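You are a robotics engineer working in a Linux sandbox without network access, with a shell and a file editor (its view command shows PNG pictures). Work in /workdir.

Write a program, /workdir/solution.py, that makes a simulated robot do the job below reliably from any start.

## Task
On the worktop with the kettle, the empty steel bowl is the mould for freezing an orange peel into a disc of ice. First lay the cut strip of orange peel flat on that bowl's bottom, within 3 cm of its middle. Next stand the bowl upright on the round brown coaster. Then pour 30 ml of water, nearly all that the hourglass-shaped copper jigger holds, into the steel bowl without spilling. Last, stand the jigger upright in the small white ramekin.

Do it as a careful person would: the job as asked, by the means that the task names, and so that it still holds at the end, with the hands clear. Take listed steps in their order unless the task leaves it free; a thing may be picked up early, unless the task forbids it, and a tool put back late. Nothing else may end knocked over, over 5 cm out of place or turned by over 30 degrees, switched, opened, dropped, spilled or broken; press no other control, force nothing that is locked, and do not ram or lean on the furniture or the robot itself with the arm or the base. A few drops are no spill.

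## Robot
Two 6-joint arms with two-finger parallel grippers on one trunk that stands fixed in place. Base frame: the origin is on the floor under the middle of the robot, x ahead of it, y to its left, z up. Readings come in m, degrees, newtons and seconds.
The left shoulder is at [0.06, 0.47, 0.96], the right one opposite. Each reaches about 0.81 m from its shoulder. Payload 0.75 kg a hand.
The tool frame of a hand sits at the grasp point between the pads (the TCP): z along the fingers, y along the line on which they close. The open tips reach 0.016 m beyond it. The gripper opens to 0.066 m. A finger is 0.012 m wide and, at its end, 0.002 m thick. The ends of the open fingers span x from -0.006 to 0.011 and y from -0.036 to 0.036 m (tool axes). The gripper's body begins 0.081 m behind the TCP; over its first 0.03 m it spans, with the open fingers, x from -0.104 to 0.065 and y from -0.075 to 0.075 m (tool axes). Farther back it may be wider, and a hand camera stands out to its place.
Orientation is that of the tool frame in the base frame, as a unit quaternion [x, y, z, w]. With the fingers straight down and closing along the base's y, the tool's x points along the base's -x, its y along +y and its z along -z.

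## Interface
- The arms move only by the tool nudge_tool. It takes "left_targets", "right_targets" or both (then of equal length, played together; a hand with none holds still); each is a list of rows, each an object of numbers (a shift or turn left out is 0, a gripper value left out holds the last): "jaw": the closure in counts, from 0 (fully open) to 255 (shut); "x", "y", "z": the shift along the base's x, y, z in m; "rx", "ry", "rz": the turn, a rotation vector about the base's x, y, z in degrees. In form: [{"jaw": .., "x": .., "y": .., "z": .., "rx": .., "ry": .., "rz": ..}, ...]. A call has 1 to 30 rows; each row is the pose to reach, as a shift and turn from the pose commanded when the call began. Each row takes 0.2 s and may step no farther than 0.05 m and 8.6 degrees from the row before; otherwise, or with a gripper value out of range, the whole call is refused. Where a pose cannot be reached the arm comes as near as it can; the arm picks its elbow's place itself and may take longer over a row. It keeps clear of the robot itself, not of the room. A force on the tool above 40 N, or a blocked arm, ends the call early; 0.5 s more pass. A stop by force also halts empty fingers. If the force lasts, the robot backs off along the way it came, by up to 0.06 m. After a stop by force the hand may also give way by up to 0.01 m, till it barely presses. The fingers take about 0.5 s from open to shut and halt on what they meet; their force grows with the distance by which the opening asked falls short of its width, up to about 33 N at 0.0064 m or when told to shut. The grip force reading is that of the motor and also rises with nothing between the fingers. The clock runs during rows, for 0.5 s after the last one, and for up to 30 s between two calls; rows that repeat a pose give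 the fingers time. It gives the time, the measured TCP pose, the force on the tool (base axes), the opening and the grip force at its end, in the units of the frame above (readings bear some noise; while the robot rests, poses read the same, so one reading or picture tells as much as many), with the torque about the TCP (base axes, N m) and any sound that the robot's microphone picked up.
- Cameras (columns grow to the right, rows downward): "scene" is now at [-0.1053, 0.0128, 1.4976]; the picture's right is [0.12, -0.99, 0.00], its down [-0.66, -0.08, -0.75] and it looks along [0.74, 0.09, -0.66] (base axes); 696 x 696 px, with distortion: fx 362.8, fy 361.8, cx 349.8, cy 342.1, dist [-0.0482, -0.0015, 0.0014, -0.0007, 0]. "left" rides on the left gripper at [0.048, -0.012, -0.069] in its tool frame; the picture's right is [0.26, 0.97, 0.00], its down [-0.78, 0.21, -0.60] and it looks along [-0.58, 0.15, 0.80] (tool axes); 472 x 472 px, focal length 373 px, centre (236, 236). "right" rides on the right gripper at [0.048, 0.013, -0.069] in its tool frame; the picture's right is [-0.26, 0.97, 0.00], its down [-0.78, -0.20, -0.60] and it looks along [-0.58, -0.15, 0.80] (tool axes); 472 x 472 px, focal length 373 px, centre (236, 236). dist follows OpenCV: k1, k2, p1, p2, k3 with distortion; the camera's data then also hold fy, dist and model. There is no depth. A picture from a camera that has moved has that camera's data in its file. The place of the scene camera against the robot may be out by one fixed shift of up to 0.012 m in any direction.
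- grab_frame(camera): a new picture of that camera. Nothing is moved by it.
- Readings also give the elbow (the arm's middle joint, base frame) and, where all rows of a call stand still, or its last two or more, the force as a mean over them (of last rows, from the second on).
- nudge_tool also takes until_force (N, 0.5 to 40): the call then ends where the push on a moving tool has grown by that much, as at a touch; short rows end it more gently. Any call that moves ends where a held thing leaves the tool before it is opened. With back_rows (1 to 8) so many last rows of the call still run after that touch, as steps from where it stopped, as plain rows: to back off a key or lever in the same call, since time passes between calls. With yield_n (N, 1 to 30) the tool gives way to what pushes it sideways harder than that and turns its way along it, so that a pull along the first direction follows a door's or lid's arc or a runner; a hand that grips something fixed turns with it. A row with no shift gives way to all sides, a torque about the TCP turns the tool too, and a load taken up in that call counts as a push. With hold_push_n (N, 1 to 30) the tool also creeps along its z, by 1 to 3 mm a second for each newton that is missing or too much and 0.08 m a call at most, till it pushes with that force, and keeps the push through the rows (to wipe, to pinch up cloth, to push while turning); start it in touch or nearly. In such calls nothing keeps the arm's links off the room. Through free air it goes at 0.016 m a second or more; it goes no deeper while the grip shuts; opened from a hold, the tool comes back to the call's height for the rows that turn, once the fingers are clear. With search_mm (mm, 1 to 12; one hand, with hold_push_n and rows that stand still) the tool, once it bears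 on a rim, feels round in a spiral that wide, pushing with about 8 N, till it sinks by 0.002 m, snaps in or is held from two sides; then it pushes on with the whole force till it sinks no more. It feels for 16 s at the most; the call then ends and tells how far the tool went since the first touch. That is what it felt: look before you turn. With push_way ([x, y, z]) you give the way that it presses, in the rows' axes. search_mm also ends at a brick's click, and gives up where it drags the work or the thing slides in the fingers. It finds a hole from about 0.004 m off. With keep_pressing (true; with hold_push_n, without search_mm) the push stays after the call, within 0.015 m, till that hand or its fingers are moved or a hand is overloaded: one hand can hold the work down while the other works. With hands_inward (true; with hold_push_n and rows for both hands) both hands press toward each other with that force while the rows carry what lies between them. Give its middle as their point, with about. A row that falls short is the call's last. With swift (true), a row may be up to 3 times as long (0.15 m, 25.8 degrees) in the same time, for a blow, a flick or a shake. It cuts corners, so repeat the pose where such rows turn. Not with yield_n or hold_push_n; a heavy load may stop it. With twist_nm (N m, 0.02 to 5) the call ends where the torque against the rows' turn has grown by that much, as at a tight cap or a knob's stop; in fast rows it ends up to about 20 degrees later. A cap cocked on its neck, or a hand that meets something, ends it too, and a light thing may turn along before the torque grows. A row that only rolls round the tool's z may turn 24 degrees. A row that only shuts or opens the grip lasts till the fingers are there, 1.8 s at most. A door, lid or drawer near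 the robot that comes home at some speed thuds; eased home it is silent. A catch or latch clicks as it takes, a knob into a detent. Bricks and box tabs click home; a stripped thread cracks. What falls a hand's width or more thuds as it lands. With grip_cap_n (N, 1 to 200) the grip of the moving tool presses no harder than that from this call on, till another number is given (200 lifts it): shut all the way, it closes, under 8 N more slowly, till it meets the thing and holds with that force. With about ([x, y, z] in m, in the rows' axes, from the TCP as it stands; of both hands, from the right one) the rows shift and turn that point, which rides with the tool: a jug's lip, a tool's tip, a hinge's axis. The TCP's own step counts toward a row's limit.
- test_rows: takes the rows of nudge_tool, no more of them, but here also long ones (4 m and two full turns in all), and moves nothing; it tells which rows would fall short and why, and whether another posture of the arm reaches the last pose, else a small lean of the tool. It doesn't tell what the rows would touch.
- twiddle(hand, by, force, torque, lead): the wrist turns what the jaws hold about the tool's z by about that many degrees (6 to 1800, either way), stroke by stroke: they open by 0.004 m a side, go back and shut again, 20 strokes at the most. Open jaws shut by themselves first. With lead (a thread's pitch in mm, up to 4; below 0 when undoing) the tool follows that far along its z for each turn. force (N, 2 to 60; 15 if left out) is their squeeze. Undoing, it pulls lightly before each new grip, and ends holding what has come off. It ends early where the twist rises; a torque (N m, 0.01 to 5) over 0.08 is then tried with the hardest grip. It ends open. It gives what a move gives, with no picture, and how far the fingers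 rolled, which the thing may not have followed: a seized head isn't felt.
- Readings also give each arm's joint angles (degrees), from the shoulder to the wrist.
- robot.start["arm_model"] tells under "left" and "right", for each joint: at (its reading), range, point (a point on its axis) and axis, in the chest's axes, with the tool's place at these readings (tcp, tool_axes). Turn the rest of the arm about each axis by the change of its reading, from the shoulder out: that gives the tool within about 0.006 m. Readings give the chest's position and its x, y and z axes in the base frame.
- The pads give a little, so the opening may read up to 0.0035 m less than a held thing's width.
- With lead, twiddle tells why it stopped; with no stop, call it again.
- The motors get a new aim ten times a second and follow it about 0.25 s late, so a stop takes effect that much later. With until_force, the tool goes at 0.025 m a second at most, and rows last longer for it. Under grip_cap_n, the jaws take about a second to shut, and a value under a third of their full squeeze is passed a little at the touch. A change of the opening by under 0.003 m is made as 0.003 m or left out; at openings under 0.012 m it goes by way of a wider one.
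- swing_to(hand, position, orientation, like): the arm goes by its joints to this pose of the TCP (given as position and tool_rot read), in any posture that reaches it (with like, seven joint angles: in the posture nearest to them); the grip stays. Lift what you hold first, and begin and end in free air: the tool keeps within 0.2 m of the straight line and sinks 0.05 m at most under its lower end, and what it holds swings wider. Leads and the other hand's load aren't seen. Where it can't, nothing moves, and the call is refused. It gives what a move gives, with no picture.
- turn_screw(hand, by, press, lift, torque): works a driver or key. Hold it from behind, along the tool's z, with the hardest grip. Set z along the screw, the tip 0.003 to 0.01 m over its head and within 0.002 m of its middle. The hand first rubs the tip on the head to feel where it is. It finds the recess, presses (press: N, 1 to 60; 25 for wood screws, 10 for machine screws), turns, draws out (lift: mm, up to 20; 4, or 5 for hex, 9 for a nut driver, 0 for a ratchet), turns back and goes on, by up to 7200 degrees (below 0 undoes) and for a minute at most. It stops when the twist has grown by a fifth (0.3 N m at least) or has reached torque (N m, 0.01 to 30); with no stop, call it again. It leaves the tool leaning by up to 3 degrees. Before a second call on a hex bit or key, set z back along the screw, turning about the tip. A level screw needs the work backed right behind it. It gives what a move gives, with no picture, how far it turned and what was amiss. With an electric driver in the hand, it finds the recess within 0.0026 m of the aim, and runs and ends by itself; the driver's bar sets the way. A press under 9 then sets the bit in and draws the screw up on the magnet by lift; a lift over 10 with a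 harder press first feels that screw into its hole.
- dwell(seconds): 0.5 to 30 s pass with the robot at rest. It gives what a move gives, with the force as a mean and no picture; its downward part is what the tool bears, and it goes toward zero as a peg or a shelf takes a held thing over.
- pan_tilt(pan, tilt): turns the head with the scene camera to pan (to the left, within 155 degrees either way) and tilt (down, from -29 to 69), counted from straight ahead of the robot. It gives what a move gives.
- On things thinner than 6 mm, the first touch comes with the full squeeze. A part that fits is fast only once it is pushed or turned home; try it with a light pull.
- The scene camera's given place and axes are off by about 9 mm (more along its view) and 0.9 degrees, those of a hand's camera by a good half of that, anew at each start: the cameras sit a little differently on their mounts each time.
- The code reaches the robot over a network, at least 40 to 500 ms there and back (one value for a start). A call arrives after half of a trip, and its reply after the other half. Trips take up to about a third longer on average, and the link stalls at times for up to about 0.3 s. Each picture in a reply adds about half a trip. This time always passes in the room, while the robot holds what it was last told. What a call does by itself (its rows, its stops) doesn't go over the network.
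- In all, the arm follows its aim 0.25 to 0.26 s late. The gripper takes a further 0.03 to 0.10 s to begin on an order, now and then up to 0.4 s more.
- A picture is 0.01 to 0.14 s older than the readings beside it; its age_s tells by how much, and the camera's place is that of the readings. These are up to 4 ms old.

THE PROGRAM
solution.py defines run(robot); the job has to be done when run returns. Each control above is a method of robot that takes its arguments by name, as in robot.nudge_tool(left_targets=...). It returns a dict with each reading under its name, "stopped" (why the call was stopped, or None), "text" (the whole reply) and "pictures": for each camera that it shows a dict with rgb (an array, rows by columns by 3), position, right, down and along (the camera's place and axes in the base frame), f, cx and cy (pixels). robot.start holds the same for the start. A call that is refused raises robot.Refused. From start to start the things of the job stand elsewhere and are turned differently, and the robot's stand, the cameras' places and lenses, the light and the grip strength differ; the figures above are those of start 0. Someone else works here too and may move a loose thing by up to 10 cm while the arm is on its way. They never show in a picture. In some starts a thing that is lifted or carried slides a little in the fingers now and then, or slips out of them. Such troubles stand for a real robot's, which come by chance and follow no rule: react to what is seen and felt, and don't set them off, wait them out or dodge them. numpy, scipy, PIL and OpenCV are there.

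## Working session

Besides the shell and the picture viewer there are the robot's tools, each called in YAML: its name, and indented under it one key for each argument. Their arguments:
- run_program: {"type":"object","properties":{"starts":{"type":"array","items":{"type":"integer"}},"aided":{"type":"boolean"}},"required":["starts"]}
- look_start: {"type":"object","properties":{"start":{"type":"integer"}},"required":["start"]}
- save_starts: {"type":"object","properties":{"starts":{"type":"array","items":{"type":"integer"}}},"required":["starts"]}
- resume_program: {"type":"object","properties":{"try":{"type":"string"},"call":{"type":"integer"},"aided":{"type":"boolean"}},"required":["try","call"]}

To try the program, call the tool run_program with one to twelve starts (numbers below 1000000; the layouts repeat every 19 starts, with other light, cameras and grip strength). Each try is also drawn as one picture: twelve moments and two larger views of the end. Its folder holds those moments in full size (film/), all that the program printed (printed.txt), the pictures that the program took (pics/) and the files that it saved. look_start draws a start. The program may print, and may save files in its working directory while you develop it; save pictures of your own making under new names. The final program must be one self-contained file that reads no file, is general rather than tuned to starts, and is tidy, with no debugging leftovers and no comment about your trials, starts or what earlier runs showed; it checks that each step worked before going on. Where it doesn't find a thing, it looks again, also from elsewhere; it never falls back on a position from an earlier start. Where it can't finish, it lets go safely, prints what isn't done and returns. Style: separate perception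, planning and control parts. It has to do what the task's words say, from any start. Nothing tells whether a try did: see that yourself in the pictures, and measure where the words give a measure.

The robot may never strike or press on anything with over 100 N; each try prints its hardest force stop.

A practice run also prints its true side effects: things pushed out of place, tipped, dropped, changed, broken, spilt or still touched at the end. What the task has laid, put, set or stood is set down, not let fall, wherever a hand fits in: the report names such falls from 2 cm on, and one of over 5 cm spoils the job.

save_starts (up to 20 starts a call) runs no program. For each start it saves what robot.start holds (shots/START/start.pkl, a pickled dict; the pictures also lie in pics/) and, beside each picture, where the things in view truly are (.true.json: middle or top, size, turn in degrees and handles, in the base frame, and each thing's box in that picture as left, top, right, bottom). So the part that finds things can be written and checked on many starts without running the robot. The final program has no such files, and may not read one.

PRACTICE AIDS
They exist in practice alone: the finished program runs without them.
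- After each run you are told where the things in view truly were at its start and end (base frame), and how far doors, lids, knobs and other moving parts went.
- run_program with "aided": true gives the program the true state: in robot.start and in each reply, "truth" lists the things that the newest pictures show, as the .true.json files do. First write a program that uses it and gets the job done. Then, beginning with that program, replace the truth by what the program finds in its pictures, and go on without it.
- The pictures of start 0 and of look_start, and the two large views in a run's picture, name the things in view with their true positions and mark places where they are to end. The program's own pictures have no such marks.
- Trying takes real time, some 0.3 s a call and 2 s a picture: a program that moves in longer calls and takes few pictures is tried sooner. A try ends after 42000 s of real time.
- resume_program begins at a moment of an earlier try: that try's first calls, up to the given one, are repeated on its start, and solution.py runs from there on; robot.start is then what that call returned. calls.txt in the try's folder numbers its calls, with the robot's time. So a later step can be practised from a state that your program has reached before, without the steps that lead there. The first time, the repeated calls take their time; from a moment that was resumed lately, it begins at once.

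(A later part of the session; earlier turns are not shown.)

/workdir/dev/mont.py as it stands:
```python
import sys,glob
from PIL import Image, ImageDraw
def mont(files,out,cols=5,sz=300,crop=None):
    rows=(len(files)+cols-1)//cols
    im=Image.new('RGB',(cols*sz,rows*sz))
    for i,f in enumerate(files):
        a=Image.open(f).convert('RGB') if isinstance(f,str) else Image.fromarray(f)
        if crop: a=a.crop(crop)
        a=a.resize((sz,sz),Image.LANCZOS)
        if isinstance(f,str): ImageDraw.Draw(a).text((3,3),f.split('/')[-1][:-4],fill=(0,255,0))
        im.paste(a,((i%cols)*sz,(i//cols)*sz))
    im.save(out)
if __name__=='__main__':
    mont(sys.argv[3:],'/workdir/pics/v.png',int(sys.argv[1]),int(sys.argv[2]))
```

```bash
cd /workdir && ls -la . src dev runs && cat src/a_head.py
```

```text
.:
total 44
drwxr-xr-x  8 agent agent 4096 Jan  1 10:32 .
drwxr-xr-x 22 root  root  4096 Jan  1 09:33 ..
drwxr-xr-x  2 agent agent 4096 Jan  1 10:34 dev
drwxr-xr-x  2 agent agent 4096 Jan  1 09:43 pics
drwxr-xr-x 15 agent agent 4096 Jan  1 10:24 runs
drwxr-xr-x 21 agent agent 4096 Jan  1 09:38 shots
-rw-r--r--  1 agent agent 6244 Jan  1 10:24 solution.py
drwxr-xr-x  2 agent agent 4096 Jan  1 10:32 src
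drwxr-xr-x  3 agent agent 4096 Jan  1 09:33 start0
-rw-r--r--  1 agent agent  583 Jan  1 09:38 summ.py

dev:
total 84
drwxr-xr-x 2 agent agent  4096 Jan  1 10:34 .
drwxr-xr-x 8 agent agent  4096 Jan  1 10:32 ..
-rw-r--r-- 1 agent agent 12116 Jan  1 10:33 D.pkl
-rw-r--r-- 1 agent agent  5696 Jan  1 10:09 base.py
-rw-r--r-- 1 agent agent  1311 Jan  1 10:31 col.py
-rw-r--r-- 1 agent agent  1720 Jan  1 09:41 e1.py
-rw-r--r-- 1 agent agent  2633 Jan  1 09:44 e2.py
-rw-r--r-- 1 agent agent  4162 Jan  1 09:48 e3.py
-rw-r--r-- 1 agent agent  1275 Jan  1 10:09 e4.py
-rw-r--r-- 1 agent agent   548 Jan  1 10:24 e5.py
-rw-r--r-- 1 agent agent  1341 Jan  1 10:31 fing.py
-rw-r--r-- 1 agent agent  1760 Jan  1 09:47 fit0.py
-rw-r--r-- 1 agent agent   799 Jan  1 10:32 lib.py
-rw-r--r-- 1 agent agent   627 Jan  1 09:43 mont.py
-rw-r--r-- 1 agent agent  1777 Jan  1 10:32 t1.py
-rw-r--r-- 1 agent agent  2934 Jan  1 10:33 t2.py
-rw-r--r-- 1 agent agent  2464 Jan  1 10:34 t3.py

runs:
total 60
drwxr-xr-x 15 agent agent 4096 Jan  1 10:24 .
drwxr-xr-x  8 agent agent 4096 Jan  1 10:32 ..
drwxr-xr-x  4 agent agent 4096 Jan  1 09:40 002_start0
drwxr-xr-x  4 agent agent 4096 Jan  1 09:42 003_start0
drwxr-xr-x  4 agent agent 4096 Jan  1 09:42 003_start12
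drwxr-xr-x  4 agent agent 4096 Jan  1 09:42 003_start14
drwxr-xr-x  4 agent agent 4096 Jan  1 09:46 004_start12
drwxr-xr-x  4 agent agent 4096 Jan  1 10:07 005_start12
drwxr-xr-x  4 agent agent 4096 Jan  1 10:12 006_start12
drwxr-xr-x  4 agent agent 4096 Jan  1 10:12 006_start15
drwxr-xr-x  4 agent agent 4096 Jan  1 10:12 006_start18
drwxr-xr-x  4 agent agent 4096 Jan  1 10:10 006_start9
drwxr-xr-x  4 agent agent 4096 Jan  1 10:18 007_start12
drwxr-xr-x  4 agent agent 4096 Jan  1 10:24 008_start12
drwxr-xr-x  4 agent agent 4096 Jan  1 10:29 009_start12

src:
total 32
drwxr-xr-x 2 agent agent  4096 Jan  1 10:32 .
drwxr-xr-x 8 agent agent  4096 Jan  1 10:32 ..
-rw-r--r-- 1 agent agent  3245 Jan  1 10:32 a_head.py
-rw-r--r-- 1 agent agent 18689 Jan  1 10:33 b_see.py
"""Peel into the steel bowl, bowl onto the coaster, 30 ml from the jigger into the bowl, jigger into the ramekin.

The left hand moves the peel and the bowl, the right hand works the jigger.  Lengths are in m, angles in
degrees, positions in the base frame, unless a name or a docstring says otherwise.

Parts:  geometry -> perception (Picture, Shape, World) -> planning (Kinematics, Room, plan_*)
        -> control (Arm) -> the job (Job).
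"""
import itertools
from collections import namedtuple

import cv2
import numpy as np
from scipy.ndimage import map_coordinates, maximum_filter
from scipy.optimize import least_squares
from scipy.spatial.transform import Rotation

TOP = 0.91              # height of the worktop
UP = np.array([0.0, 0.0, 1.0])
OPEN = 0.066            # widest opening of a gripper
TIP = 0.016             # the fingertips reach this far beyond the TCP


class Trouble(Exception):
    """A step cannot be finished."""


# ======================================================================================================
# Geometry
# ======================================================================================================

def unit(v):
    v = np.asarray(v, float)
    return v / np.maximum(np.linalg.norm(v, axis=-1, keepdims=True), 1e-12)


def turn(rotvec):
    """Rotation matrix of a rotation vector in degrees."""
    return Rotation.from_rotvec(rotvec, degrees=True).as_matrix()


def rotvec(matrix):
    return Rotation.from_matrix(matrix).as_rotvec(degrees=True)


def heading(v):
    return np.degrees(np.arctan2(v[1], v[0]))


def level(azimuth):
    """Level unit vector with that heading."""
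    return np.array([np.cos(np.radians(azimuth)), np.sin(np.radians(azimuth)), 0.0])


def at_height(point, z):
    return np.array([point[0], point[1], z])


def gap(a, b):
    """Level distance of two points."""
    return float(np.hypot(a[0] - b[0], a[1] - b[1]))


def angle_between(a, b):
    return float(np.degrees(np.arccos(np.clip(unit(a) @ unit(b), -1, 1))))


def aligning(a, b):
    """The smallest rotation that takes direction a to direction b."""
    return turn(unit(np.cross(a, b)) * angle_between(a, b))


def pointing(azimuth, pitch):
    """Tool axes with the fingers along `azimuth`, `pitch` below level, and closing level."""
    return turn(UP * azimuth) @ turn([0, 90 + pitch, 0])


class Pose(namedtuple("Pose", "p R")):
    """A place p and axes R (as columns)."""

    def __matmul__(self, other):
        return Pose(self.p + self.R @ other.p, self.R @ other.R)

    def inverse(self):
        return Pose(-self.R.T @ self.p, self.R.T)

    def to_outer(self, points):
        return np.asarray(points) @ self.R.T + self.p

    def to_inner(self, points):
        return (np.asarray(points) - self.p) @ self.R

    def shifted(self, by):
        return Pose(self.p + by, self.R)

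    def towards(self, other, part):
        return Pose(self.p + (other.p - self.p) * part, turn(rotvec(other.R @ self.R.T) * part) @ self.R)

    def apart(self, other):
        """Distance and angle to another pose."""
        return np.linalg.norm(other.p - self.p), np.linalg.norm(rotvec(other.R @ self.R.T))


def standing(foot):
    return Pose(np.asarray(foot, float), np.eye(3))
```

```bash
cd /workdir && cat src/b_see.py
```

```text
# ======================================================================================================
# Perception: pictures and the shapes in them
# ======================================================================================================

class Lens:
    """Maps between camera axes (right, down, along) and pixels."""

    def __init__(self, data):
        self.focal = np.array([data["f"], data.get("fy", data["f"])])
        self.centre = np.array([data["cx"], data["cy"]]) - 0.5
        self.dist = np.asarray(data.get("dist", np.zeros(5)), float)

    def pixels(self, points):
        depth = np.maximum(points[..., 2], 1e-3)
        x, y = np.clip(points[..., 0] / depth, -2, 2), np.clip(points[..., 1] / depth, -2, 2)
        if self.dist.any():
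            k1, k2, p1, p2, k3 = self.dist
            r2 = np.minimum(x * x + y * y, 2.5)
            gain = 1 + r2 * (k1 + r2 * (k2 + r2 * k3))
            x, y = (x * gain + 2 * p1 * x * y + p2 * (r2 + 2 * x * x),
                    y * gain + p1 * (r2 + 2 * y * y) + 2 * p2 * x * y)
        return np.stack([x, y], -1) * self.focal + self.centre

    def rays(self, pixels):
        flat = (np.asarray(pixels, float).reshape(-1, 1, 2) - self.centre) / self.focal
        flat = cv2.undistortPoints(flat, np.eye(3), self.dist)[:, 0]
        return unit(np.column_stack([flat, np.ones(len(flat))]))


def band(x, low, high, soft):
    """1 between low and high, falling to 0 over `soft` outside."""
    return np.clip(np.minimum(x - low, high - x) / soft + 1, 0, 1)


class Picture:
    """One camera picture as white-balanced log channels, with the camera's best known pose."""

    def __init__(self, data):
        self.lens = Lens(data)
        self.camera = Pose(np.asarray(data["position"], float), Rotation.from_matrix(
            np.column_stack([data["right"], data["down"], data["along"]])).as_matrix())
        self.rgb = np.asarray(data["rgb"])
        log = np.log(cv2.GaussianBlur(self.rgb.astype(np.float32), (0, 0), 0.7) + 10)
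        channels = np.dstack([log.mean(2), log[..., 0] - log[..., 1], log[..., 1] - log[..., 2]])
        pale = np.hypot(channels[..., 1], channels[..., 2]) < 0.4
        pale &= channels[..., 0] >= np.percentile(channels[..., 0][pale], 75)
        self.channels = channels - np.median(channels[pale], axis=0)
        self.hidden = np.zeros(self.rgb.shape[:2], np.uint8)
        self.materials = self._materials()
        self._edge_maps = {}

    def _materials(self):
        light, red, yellow = cv2.split(cv2.GaussianBlur(self.channels, (0, 0), 0.8))
        chroma, hue = np.hypot(red, yellow), np.degrees(np.arctan2(yellow, red))
        return {
            "peel": band(chroma, 0.36, 3, 0.12) * band(hue, 69, 95, 4) * band(light, -1.5, 1, 0.2),
            "cork": band(chroma, 0.26, 0.65, 0.12) * band(hue, 47, 64, 8) * band(light, -1.2, 0, 0.3),
            "copper": band(chroma, 0.18, 0.7, 0.1) * band(hue, 15, 42, 8),
            "fruit": band(chroma, 0.75, 3, 0.15) * band(hue, 35, 66, 4) * band(light, -1.3, 1, 0.2),
            "steel": band(chroma, 0, 0.25, 0.15) * band(light, -4, -0.4, 0.25),
            "china": band(chroma, 0, 0.09, 0.06) * band(light, -0.6, 0.15, 0.2),
            "black": band(chroma, 0, 0.25, 0.15) * band(light, -4, -1.1, 0.3),
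        }

    def project(self, points):
        return self.lens.pixels(self.camera.to_inner(points))

    def on_level(self, pixels, z):
        """Where the rays through these pixels meet the level plane at height z."""
        rays = self.lens.rays(pixels) @ self.camera.R.T
        return self.camera.p + rays * ((z - self.camera.p[2]) / np.minimum(rays[:, 2:], -1e-3))

    def pixels_per_metre(self, point):
        return self.lens.focal[0] / max(self.camera.to_inner(point)[2], 0.03)

    def hide(self, pixels, margin):
        """Marks the convex hull of these pixels as covered by something else."""
        hull = cv2.convexHull(np.round(pixels).astype(np.int32))
        cv2.fillConvexPoly(self.hidden, hull, 1)
        cv2.polylines(self.hidden, [hull], True, 1, int(2 * margin + 1))

    def look_up(self, image, pixels):
        """Values of an image of any size at these pixels of the picture."""
        zoom = image.shape[1] / self.rgb.shape[1]
        at = ((pixels + 0.5) * zoom).astype(int)
        return image[np.clip(at[..., 1], 0, image.shape[0] - 1), np.clip(at[..., 0], 0, image.shape[1] - 1)]

    def shows(self, pixels):
        inside = ((pixels > 2) & (pixels < np.array(self.rgb.shape[1::-1]) - 3)).all(-1)
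        return inside & (self.look_up(self.hidden, pixels) == 0)

    def edge_map(self, zoom, weights, faint):
        """Edge directions as doubled-angle vectors, of length near 1 where the contrast is over `faint`."""
        key = (round(zoom, 1), weights, faint)
        if key not in self._edge_maps:
            small = cv2.resize(self.channels * np.float32(weights), None, fx=key[0], fy=key[0],
                               interpolation=cv2.INTER_AREA)
            gx, gy = (cv2.Sobel(small, cv2.CV_32F, dx, 1 - dx) / 4 for dx in (1, 0))
            xx, yy, xy = (gx * gx).sum(2), (gy * gy).sum(2), (gx * gy).sum(2)
            doubled = np.dstack([xx - yy, 2 * xy]) / (xx + yy + faint ** 2)[..., None]
            self._edge_maps[key] = cv2.GaussianBlur(doubled, (0, 0), 0.9)
        return self._edge_maps[key]

    def edges_near(self, pixels, normals, reach, weights, faint):
        """Offset along each normal to the clearest edge within `reach` pixels, and whether there is one."""
        steps = np.arange(-reach - 1.0, reach + 1.01, 0.5)
        sideways = np.linspace(-1, 1, 5) * (1.5 + reach / 6)
        tangents = normals[:, ::-1] * [-1, 1]
        at = (pixels[:, None, None] + steps[:, None, None] * normals[:, None, None]
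              + sideways[:, None] * tangents[:, None, None])
        strength = 0
        for channel, weight in enumerate(weights):
            if weight:
                profile = map_coordinates(self.channels[..., channel], [at[..., 1], at[..., 0]],
                                          order=1, mode="nearest").mean(2)
                strength = strength + (weight * (profile[:, 4:] - profile[:, :-4])) ** 2
        strength, steps = np.sqrt(strength), steps[2:-2]
        peak = (strength[:, 1:-1] >= strength[:, :-2]) & (strength[:, 1:-1] > strength[:, 2:])
        merit = peak * np.sqrt(strength[:, 1:-1]) * np.exp(-0.5 * (steps[1:-1] / reach) ** 2)
        best, rows = merit.argmax(1) + 1, np.arange(len(pixels))
        before, here, after = (strength[rows, best + k] for k in (-1, 0, 1))
        offsets = steps[best] + 0.25 * (after - before) / np.maximum(2 * here - before - after, 1e-6)
        return offsets, (merit.max(1) > 0) & (here > faint) & (np.abs(offsets) <= reach)


class Shape:
    """A thing that is round about its own z axis, with its origin in the middle of its foot.

    profile: (height, radius) from foot to top.  rings: (height, radius) of circles that show as edges.
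    sides: height ranges whose outline shows as an edge.  probes: (height, radius) of circles on which
    `material` is seen.  weights: of the picture's channels for its edges.  grain: step of a search.
    """

    def __init__(self, profile, rings, sides, probes, material, weights, faint, grain):
        self.heights, self.radii = np.array(profile).T
        self.rings, self.sides, self.probes = rings, sides, probes
        self.material, self.weights, self.faint, self.grain = material, weights, faint, grain
        self.height, self.radius = self.heights[-1], self.radii.max()

    def radius_at(self, height):
        return np.interp(height, self.heights, self.radii)

    @staticmethod
    def circle(height, radius, count):
        angles = np.linspace(0, 2 * np.pi, count, endpoint=False)
        return np.column_stack([radius * np.cos(angles), radius * np.sin(angles), np.full(count, height)])

    def surface(self, count=12):
        return np.vstack([self.circle(h, r, count) for h, r in zip(self.heights, self.radii)])

    def _unhidden(self, points, eye):
        way = unit(eye - points)[:, None] * np.linspace(0.004, 0.13, 33)[:, None] + points[:, None]
        within = np.hypot(way[..., 0], way[..., 1]) < self.radius_at(way[..., 2]) - 0.0008
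        return ~(within & (way[..., 2] > 0) & (way[..., 2] < self.height)).any(1)

    def outline(self, eye, spacing):
        """Points and tangents of the edges that are seen from `eye`, all in the thing's own frame."""
        points, tangents = [], []
        for height, radius in self.rings:
            ring = self.circle(height, radius, int(2 * np.pi * radius / spacing))
            points.append(ring)
            tangents.append(np.cross(UP, ring) / radius)
        for (low, high), side in itertools.product(self.sides, (-1, 1)):
            h = np.arange(low, high, spacing * 0.6)
            r = self.radius_at(h)
            slope = (self.radius_at(h + 1e-4) - r) / 1e-4
            cosine = (r - slope * (h - eye[2])) / np.hypot(*eye[:2])
            angle = np.arctan2(eye[1], eye[0]) + side * np.arccos(np.clip(cosine, -1, 1))
            x, y, real = np.cos(angle), np.sin(angle), np.abs(cosine) < 0.95
            points.append(np.column_stack([r * x, r * y, h])[real])
            tangents.append(unit(np.column_stack([slope * x, slope * y, np.ones(len(h))]))[real])
        points, tangents = np.vstack(points), np.vstack(tangents)
        seen = self._unhidden(points, eye)
        return points[seen], tangents[seen]

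    def probe_points(self):
        return np.vstack([self.circle(h, r, 12) for h, r in self.probes])


SHAPES = {
    "bowl": Shape([(0, 0.045), (0.008, 0.062), (0.022, 0.074), (0.04, 0.079), (0.055, 0.081)],
                  rings=[(0.055, 0.081)], sides=[], probes=[(0.055, 0.072), (0.055, 0.045)],
                  material="steel", weights=(1, 0, 0), faint=0.09, grain=0.005),
    "coaster": Shape([(0, 0.05), (0.006, 0.05)], rings=[(0.004, 0.05)], sides=[],
                     probes=[(0.006, 0.042), (0.006, 0.022)],
                     material="cork", weights=(0.4, 2, 2), faint=0.15, grain=0.004),
    "ramekin": Shape([(0, 0.040), (0.04, 0.043), (0.046, 0.0445)],
                     rings=[(0.046, 0.0405), (0.045, 0.0445), (0.001, 0.040)], sides=[(0.006, 0.04)],
                     probes=[(0.046, 0.03), (0.02, 0.035)],
                     material="china", weights=(1, 0, 0), faint=0.03, grain=0.003),
    "jigger": Shape([(0, 0.020), (0.047, 0.012), (0.051, 0.012), (0.121, 0.0222)],
                    rings=[(0.121, 0.0222), (0, 0.020)], sides=[(0.003, 0.044), (0.054, 0.119)],
                    probes=[(0.012, 0.013), (0.03, 0.01), (0.065, 0.01), (0.085, 0.012)],
                    material="copper", weights=(0.6, 2, 2), faint=0.12, grain=0.003),
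}

Sighting = namedtuple("Sighting", "pose middle covariance quality share")


def projected_edges(picture, points, tangents):
    pixels = picture.project(points)
    along = unit(picture.project(points + 0.0005 * tangents) - pixels)
    return pixels, along[..., ::-1] * [1, -1]


def material_share(picture, shape, points):
    pixels = picture.project(points)
    shown = picture.shows(pixels)
    share = (picture.look_up(picture.materials[shape.material], pixels) * shown).sum(-1)
    return np.minimum(1, 1.6 * share / np.maximum(shown.sum(-1), 3))


def likely_feet(picture, shape, foot, reach, lifts, count):
    """The places within `reach` of `foot` at which the standing shape matches best, as (merit, foot)."""
    points, tangents = shape.outline(picture.camera.p - foot, 0.2 * shape.radius)
    axis = np.arange(-reach, reach + 1e-6, shape.grain)
    feet = foot + np.stack(np.meshgrid(axis, axis, lifts, indexing="ij"), -1)
    colour = material_share(picture, shape, feet[..., None, :] + shape.probe_points()[::2])
    hopeful = colour > 0.4
    if not hopeful.any():
        return []
    pixels, normals = projected_edges(picture, feet[hopeful][:, None] + points, tangents)
    zoom = np.clip(1.6 / (shape.grain * picture.pixels_per_metre(foot)), 0.1, 1)
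    edges = picture.look_up(picture.edge_map(zoom, shape.weights, shape.faint), pixels)
    x, y = normals[..., 0], normals[..., 1]
    shown = picture.shows(pixels)
    agreement = ((edges[..., 0] * (x * x - y * y) + edges[..., 1] * 2 * x * y) * shown).sum(1)
    merit = np.zeros(colour.shape)
    merit[hopeful] = colour[hopeful] * agreement / (shown.sum(1) + 0.2 * len(points))
    peaks = (merit == maximum_filter(merit, (5, 5, 2 * len(lifts)))) & (merit > 0.08)
    return sorted(zip(merit[peaks], feet[peaks]), key=lambda pair: -pair[0])[:count]


def fit_shape(picture, shape, start, slack, reach):
    """Moves the shape from pose `start` onto the picture's edges that lie within `reach` (m) of its own.

    slack: how far it may shift (3 values) and tilt (2 values, about its own x and y).  The Sighting tells
    the pose, the middle of the edges with its covariance, how well they match and what share is in view.
    """
    def moved(change):
        change = change * slack
        pivot = UP * shape.height / 2
        tilt = start.R @ turn([change[3], change[4], 0])
        return Pose(start.to_outer(pivot) + change[:3] - tilt @ pivot, tilt)

    slack, change = np.asarray(slack, float), np.zeros(5)
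    scale = picture.pixels_per_metre(start.to_outer(UP * shape.height / 2))
    fine = max(2.0, 0.0012 * scale)
    for window in np.geomspace(max(reach * scale, 1.5 * fine), fine, 5):
        pose = moved(change)
        points, tangents = shape.outline(pose.to_inner(picture.camera.p), max(0.06 * shape.radius, 2.5 / scale))
        pixels, normals = projected_edges(picture, pose.to_outer(points), tangents @ pose.R.T)
        shown = picture.shows(pixels)
        offsets, found = picture.edges_near(pixels, normals, window, shape.weights, shape.faint)
        used = shown & found
        if used.sum() < 12:
            return None
        targets = (pixels + normals * offsets[:, None])[used]
        noise = max(0.3 * window, 0.6)

        def misses(trial):
            return ((picture.project(moved(trial).to_outer(points[used])) - targets) * normals[used]).sum(1)

        for _ in range(3):
            miss = misses(change)
            slopes = np.column_stack([(misses(change + 1e-3 * e) - miss) / 1e-3 for e in np.eye(5)])
            trust = min(1, 16 / len(points)) / noise ** 2 / (1 + (miss / noise) ** 2)
            stiffness = (slopes.T * trust) @ slopes + np.eye(5)
            change = change - np.linalg.solve(stiffness, (slopes.T * trust) @ miss + change)
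    pose = moved(change)
    matched = np.exp(-0.5 * (misses(change) / (0.5 * fine)) ** 2).sum() / shown.sum()
    quality = matched * material_share(picture, shape, pose.to_outer(shape.probe_points()))
    covariance = (np.linalg.inv(stiffness) * np.outer(slack, slack))[:3, :3]
    return Sighting(pose, points[used, 2].mean(), covariance, float(quality), shown.mean())


def find_shape(picture, shape, feet, reach, lifts=(0.0,)):
    """The best Sighting of the standing shape within `reach` of any of `feet`, or None."""
    guesses = [guess for foot in feet for guess in likely_feet(picture, shape, foot, reach, lifts, 3)]
    best, best_merit = None, 0
    for merit, foot in sorted(guesses, key=lambda pair: -pair[0])[:3]:
        seen = fit_shape(picture, shape, standing(foot), [0.03, 0.03, 0.02, 1.5, 1.5], 1.3 * shape.grain)
        if seen and merit * seen.quality > best_merit:
            best, best_merit = seen, merit * seen.quality
    return best and (best, best_merit)


def straight_edges(picture):
    """Long straight edges as normals of their planes through the camera, mid rays and lengths in pixels."""
    grey = cv2.cvtColor(picture.rgb, cv2.COLOR_RGB2GRAY)
    grey = np.clip(grey * (200 / max(np.percentile(grey, 85), 40)), 0, 255).astype(np.uint8)
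    found = cv2.createLineSegmentDetector().detect(grey)[0]
    ends = np.zeros((0, 2, 2)) if found is None else found.reshape(-1, 2, 2).astype(float)
    lengths = np.linalg.norm(ends[:, 0] - ends[:, 1], axis=1)
    keep = (lengths > 25) & picture.shows(ends.mean(1))
    keep &= picture.shows(0.85 * ends + 0.15 * ends[:, ::-1]).all(1)
    if not keep.any():
        return np.zeros((0, 3)), np.zeros((0, 3)), np.zeros(0)
    first, last = picture.lens.rays(ends[keep, 0]), picture.lens.rays(ends[keep, 1])
    return unit(np.cross(first, last)), unit(first + last), lengths[keep]


def finger_corners(width, side):
    """Corners of one finger in the tool frame: four at its tip, then four at its root."""
    inner = side * width / 2
    tip = [(x, inner + side * t, TIP) for x in (0.0075, -0.002) for t in (0, 0.002)]
    root = [(0.0205, inner, -0.05), (0.0205, inner + side * 0.0305, -0.05),
            (-0.0164, inner, -0.05), (-0.0164, inner + side * 0.0305, -0.05)]
    return np.array(tip + root)


def locate_fingers(picture, width):
    """Shift by which the fingers lie off their place, for a picture posed in the tool frame, or None."""
    points, tangents = [], []
    for side in (-1, 1):
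        corner = finger_corners(width, side)
        for a, b, end, count in ((1, 5, 0.35, 10), (0, 2, 0.88, 6), (2, 6, 0.75, 14)):
            part = np.linspace(0.12 * end, end, count)[:, None]
            points.append(corner[a] + (corner[b] - corner[a]) * part)
            tangents.append(np.tile(unit(corner[b] - corner[a]), (count, 1)))
    points, tangents = np.vstack(points), np.vstack(tangents)
    across = np.arange(-0.016, 0.0161, 0.001)
    grid = np.stack(np.meshgrid(across, across, np.arange(-0.027, 0.0271, 0.003)), -1).reshape(-1, 3)
    grid = grid @ picture.camera.R.T
    pixels, normals = projected_edges(picture, points + grid[:, None], tangents)
    edges = picture.look_up(picture.edge_map(0.3, (1, 0, 0), 0.3), pixels)
    x, y = normals[..., 0], normals[..., 1]
    shift = grid[(edges[..., 0] * (x * x - y * y) + edges[..., 1] * 2 * x * y).sum(1).argmax()]
    for window in (9, 5, 3):
        pixels, normals = projected_edges(picture, points + shift, tangents)
        offsets, found = picture.edges_near(pixels, normals, window, (1, 0, 0), 0.3)
        targets = pixels + normals * offsets[:, None]
        fit = least_squares(lambda s: ((picture.project(points + s) - targets) * normals).sum(1) * found,
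                            shift, loss="cauchy", f_scale=window / 4, x_scale=1e-3)
        shift = fit.x
    return shift if np.mean(found & (np.abs(fit.fun) < 1.2)) > 0.55 else None


def hide_fingers(picture, mount, width):
    """mount: the camera's pose in the tool frame."""
    for side in (-1, 1):
        picture.hide(picture.lens.pixels(mount.to_inner(finger_corners(width, side))), 6)
```

```bash
cd /workdir && cat dev/base.py dev/lib.py && cat dev/t2.py
```

```text
import numpy as np, pickle, time
from scipy.spatial.transform import Rotation as Rot

def tool_R(az, pitch, roll=0.0):
    """az: heading of the fingers, pitch: below level (90 = straight down), roll about tool z (deg)."""
    return (Rot.from_euler('z', az, degrees=True) * Rot.from_euler('y', 90 + pitch, degrees=True) * Rot.from_euler('z', roll, degrees=True)).as_matrix()
SH = {'left': np.array([0.06, 0.47, 0.96]), 'right': np.array([0.06, -0.47, 0.96])}
def radial(side, p):
    d = np.asarray(p)[:2] - SH[side][:2]
    return np.degrees(np.arctan2(d[1], d[0]))

class Dev:
    def __init__(s, robot):
        s.robot = robot; s.r = robot.start; s.log = []
        s.cmd = {k: s.pose(k) for k in SH}
        s.truth = {t['name']: t for t in robot.start.get('truth', [])}
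    def pose(s, k):
        return np.array(s.r[k + '_position']), Rot.from_quat(s.r[k + '_tool_rot']).as_matrix()
    def upd(s, r, tag=''):
        if 'left_position' in r: s.r = r
        for kk in r:
            if 'reach' in kk or 'sound' in kk or 'heard' in kk: print('!!', kk, r[kk])
        for t in r.get('truth', []): s.truth[t['name']] = t
        s.log.append(dict(tag=tag, r={k: v for k, v in s.r.items() if k not in ('scene', 'left', 'right', 'pictures')}, cmd=dict(s.cmd), truth=dict(s.truth), pics=r.get('pictures')))
        return r
    def path(s, k, poses, jaw=None, **kw):
        for i in range(0, len(poses), 30):
            p0, R0 = s.cmd[k]; rows = []
            for p, R in poses[i:i + 30]:
                d = p - p0; w = Rot.from_matrix(R @ R0.T).as_rotvec(degrees=True)
                row = dict(zip(('x', 'y', 'z', 'rx', 'ry', 'rz'), map(float, (*d, *w))))
                if jaw is not None: row['jaw'] = jaw
                rows.append(row)
            r = s.robot.nudge_tool(**{k + '_targets': rows}, **kw)
            s.cmd[k] = poses[i:i + 30][-1]
            s.upd(r, 'move')
            if r['stopped']:
                print('STOP', r['stopped']); s.cmd[k] = s.pose(k); break
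        return r
    def move(s, k, p, R=None, step=0.03, ang=6, jaw=None, hold=1, **kw):
        p0, R0 = s.cmd[k]; p = np.array(p, float); R = R0 if R is None else R
        w = Rot.from_matrix(R @ R0.T).as_rotvec()
        n = int(max(1, np.ceil(np.linalg.norm(p - p0) / step), np.ceil(np.degrees(np.linalg.norm(w)) / ang)))
        poses = [(p0 + (p - p0) * t, Rot.from_rotvec(w * t).as_matrix() @ R0) for t in np.arange(1, n + 1) / n]
        return s.path(k, poses + [poses[-1]] * hold, jaw, **kw)
    def rep(s, k, tag=''):
        p, R = s.pose(k); pc, Rc = s.cmd[k]
        print(tag, k, 't', s.r['time'], 'p', p.round(4), 'err mm', ((p - pc) * 1000).round(1), 'deg', Rot.from_matrix(R @ Rc.T).as_rotvec(degrees=True).round(1), 'q', s.r[k + '_joint angles'], 'F', s.r[k + '_ft_force'], 'w', s.r[k + '_width'], s.r[k + '_gripper_force'])
    def grab(s, cam, tag=''):
        r = s.robot.grab_frame(camera=cam); s.upd(r, 'pic ' + tag); return r['pictures'][cam]
    def save(s):
        pickle.dump(dict(log=s.log, model=s.robot.start['arm_model']), open('log.pkl', 'wb'))

L1, L2, L3, OFF = 0.3059, 0.3000, 0.1997, np.radians(11.27)
LIM = np.radians([[-175, 175], [-104, 70], [2, 178], [-175, 175], [-105, 126], [-175, 175]])
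def ik(side, p, R):
    w = np.asarray(p) - L3 * R[:, 2] - SH[side]
    q1 = np.arctan2(w[1], w[0]); r = np.hypot(w[0], w[1]); D = np.linalg.norm(w)
    c = (D * D - L1 * L1 - L2 * L2) / (2 * L1 * L2)
    if abs(c) > 1: return None
    e = np.arccos(c)
    u = np.arctan2(r, w[2]) - np.arctan2(L2 * np.sin(e), L1 + L2 * np.cos(e))
    M = (Rot.from_euler('ZY', [q1, u + e]).as_matrix()).T @ R
    q5 = np.arctan2(M[1, 2], M[0, 2])
    N = Rot.from_euler('z', -q5).as_matrix() @ M
    q6 = np.arctan2(N[0, 2], N[2, 2]); q7 = np.arctan2(N[1, 0], N[1, 1])
    return np.degrees([q1, u - OFF, e + OFF, q5, q6, q7])
def jaw_of(w): return float(np.clip(255 * (1 - w / 0.066), 0, 255))
def settle(d, k, p, R, n=2):
    for i in range(n):
        pm, Rm = d.pose(k); pc, Rc = d.cmd[k]
        d.move(k, pc + (p - pm), R @ Rm.T @ Rc, hold=1)
        print('  settle', ((d.pose(k)[0] - p) * 1000).round(1), Rot.from_matrix(d.pose(k)[1] @ R.T).as_rotvec(degrees=True).round(1))
def tr(d, *names):
    for n in names:
        t = d.truth[n]; print('   TRUE', n, t['centre'], t.get('tilt'), t.get('foot_top_z'), t.get('top_z'), t.get('corners'), {k: v for k, v in t.items() if k not in ('name', 'centre', 'tilt', 'foot_top_z', 'top_z', 'corners', 'size', 'yaw')})
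def creep(d, k, p, R, parts=(0.5, 0.85, 1.0), step=0.012):
    p0 = d.pose(k)[0]; p = np.array(p, float)
    for i, t in enumerate(parts):
        w = p0 + (p - p0) * t
        pm, Rm = d.pose(k); pc, Rc = d.cmd[k]
        if i == 0: d.move(k, w, R, step=step, hold=0)
        else: d.move(k, pc + (w - pm), R @ Rm.T @ Rc, step=step, hold=0)
def touch(d, k, zmin, step=0.003):
    lag0 = d.pose(k)[0][2] - d.cmd[k][0][2]
    while d.pose(k)[0][2] > zmin:
        d.move(k, d.cmd[k][0] - [0, 0, step], hold=0)
        lag = d.pose(k)[0][2] - d.cmd[k][0][2]
        print('   touch z %.4f lag %.1f F %s' % (d.pose(k)[0][2], lag * 1000, d.r[k + '_ft_force']))
        if lag - lag0 > 0.004: return d.pose(k)[0][2]
def jmove(d, k, p, R, **kw):
    q0, q1 = ik(k, *d.cmd[k]), ik(k, p, R)
    n = int(np.ceil(max(np.abs(q1 - q0).max() / 4, 1)))
    d.path(k, [fk(k, q0 + (q1 - q0) * t) for t in np.arange(1, n + 1) / n], **kw)
def fk(side, q):
    q = np.radians(q); A = Rot.from_euler('z', q[0])
    U = A * Rot.from_euler('y', q[1] + OFF); F = A * Rot.from_euler('y', q[1] + q[2]); T = F * Rot.from_euler('ZYZ', q[3:])
    return SH[side] + U.apply([0, 0, L1]) + F.apply([0, 0, L2]) + T.apply([0, 0, L3]), T.as_matrix()
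import sys, os, pickle, glob, json, time
for _f in sorted(glob.glob('/workdir/src/[a-f]_*.py')): exec(compile(open(_f).read(), _f, 'exec'))
from mont import mont
NAMES = {'bowl': 'steel cube bowl', 'coaster': 'coaster', 'ramekin': 'ramekin', 'jigger': 'tall copper jigger', 'peel': 'orange peel'}
def load(run): return pickle.load(open(f'/workdir/runs/{run}/log.pkl', 'rb'))['log']
def read_pose(r, k): return Pose(np.array(r[k + '_position']), Rotation.from_quat(r[k + '_tool_rot']).as_matrix())
def draw(im, pic, shape, pose, col=(0, 255, 0), z=1):
    pts, _ = shape.outline(pose.to_inner(pic.camera.p), 0.1 * shape.radius)
    for u in pic.project(pose.to_outer(pts)):
        if np.abs(u).max() < 5000: cv2.circle(im, tuple((((u + .5) * z - .5) * 16).astype(int)), 14, col, -1, cv2.LINE_AA, 4)
from lib import *
def lines_res(R, nrm, mid, ln, ax):
    return (nrm @ R.T * np.eye(3)[ax]).sum(1) / np.sqrt(1 - ((mid @ R.T * np.eye(3)[ax]).sum(1)) ** 2)
out=[]; D={}
for run in sys.argv[1:]:
    L=[l for l in load(run) if l['pics']]; shift={}
    for i,l in enumerate(L):
        k,data=list(l['pics'].items())[0]; pic=Picture(data); t0=time.time()
        if k!='scene':
            tool=read_pose(l['r'],k); mount=tool.inverse()@pic.camera
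            if k not in shift:
                c=pic.camera; pic.camera=mount; shift[k]=locate_fingers(pic,l['r'][k+'_width']); print('shift',k,shift[k].round(4))
            mount=mount.shifted(-shift[k]); pic.camera=tool@mount; hide_fingers(pic,mount,l['r'][k+'_width'])
        elif i: continue
        cam0=pic.camera; nrm,mid,ln=straight_edges(pic)
        x=np.zeros(6)
        def cam(x): return (Pose(tool.p+x[:3],turn(x[3:])@tool.R)@mount) if k!='scene' else Pose(cam0.p+x[:3],turn(x[3:])@cam0.R)
        for it in range(3):
            obs={}
            for n,sh in SHAPES.items():
                foot=at_height(l['truth'][NAMES[n]]['centre'],l['truth'][NAMES[n]]['foot_top_z'][0])
                u=pic.project(foot+UP*sh.height)
                if not((u>-30)&(u<pic.rgb.shape[0]+30)).all(): continue
                r=find_shape(pic,sh,[foot],0.05 if it==0 else 0.015,(-.02,-.01,0,.01,.02) if it==0 else (0,))
                if r and r[1]>0.15 and r[0].share>.4:
                    s=r[0]; X=pic.camera.to_inner(s.pose.to_outer(UP*s.middle)); C=pic.camera.R.T@s.covariance@pic.camera.R+np.outer(X,X)*.01**2+np.eye(3)*.0007**2
                    obs[n]=(foot+UP*s.middle,X,np.linalg.cholesky(np.linalg.inv(C)).T,s,r[1])
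            E=np.abs(np.stack([lines_res(pic.camera.R,nrm,mid,ln,np.full(len(ln),a)) for a in range(3)],1)); ax=E.argmin(1); ok=E.min(1)<(.08,.03,.02)[it]
            def res(x):
                c=cam(x); e=lines_res(c.R,nrm[ok],mid[ok],ln[ok],ax[ok])/(0.004+0.35/ln[ok])
                return np.concatenate([x[:3]/.02,x[3:]/5,np.sign(e)*np.sqrt(np.log1p(e*e))]+[W@(c.to_inner(P)-X) for P,X,W,_,_ in obs.values()])
            r=least_squares(res,x,x_scale=[.01]*3+[1]*3); x=r.x; pic.camera=cam(x)
        sd=np.sqrt(np.diag(np.linalg.inv(r.jac.T@r.jac)))
        if k!='scene':
            print(i,k[0],'base mm',(x[:3]*1000).round(0),'tool mm',(x[:3]@tool.R*1000).round(0),'deg',(x[3:]@tool.R).round(1),'sd',(sd[:3].max()*1000).round(0),sd[3:].max().round(1),ok.sum(),{n[0]:(round(o[4],2),round(float(np.linalg.norm(o[1])/np.linalg.norm(pic.camera.to_inner(o[0]))),3)) for n,o in obs.items()}.__repr__().replace('np.float64',''))
            D.setdefault((run,k),[]).append((l['r'][k+'_joint angles'],x,r.jac.T@r.jac,tool.p,tool.R))
        im=pic.rgb.copy(); im[pic.hidden>0]//=2
        for n,o in obs.items(): draw(im,pic,SHAPES[n],o[3].pose)
        out.append(im)
mont(out[:20],'/workdir/pics/v.png',5,330); pickle.dump(D,open('D.pkl','wb'))
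```

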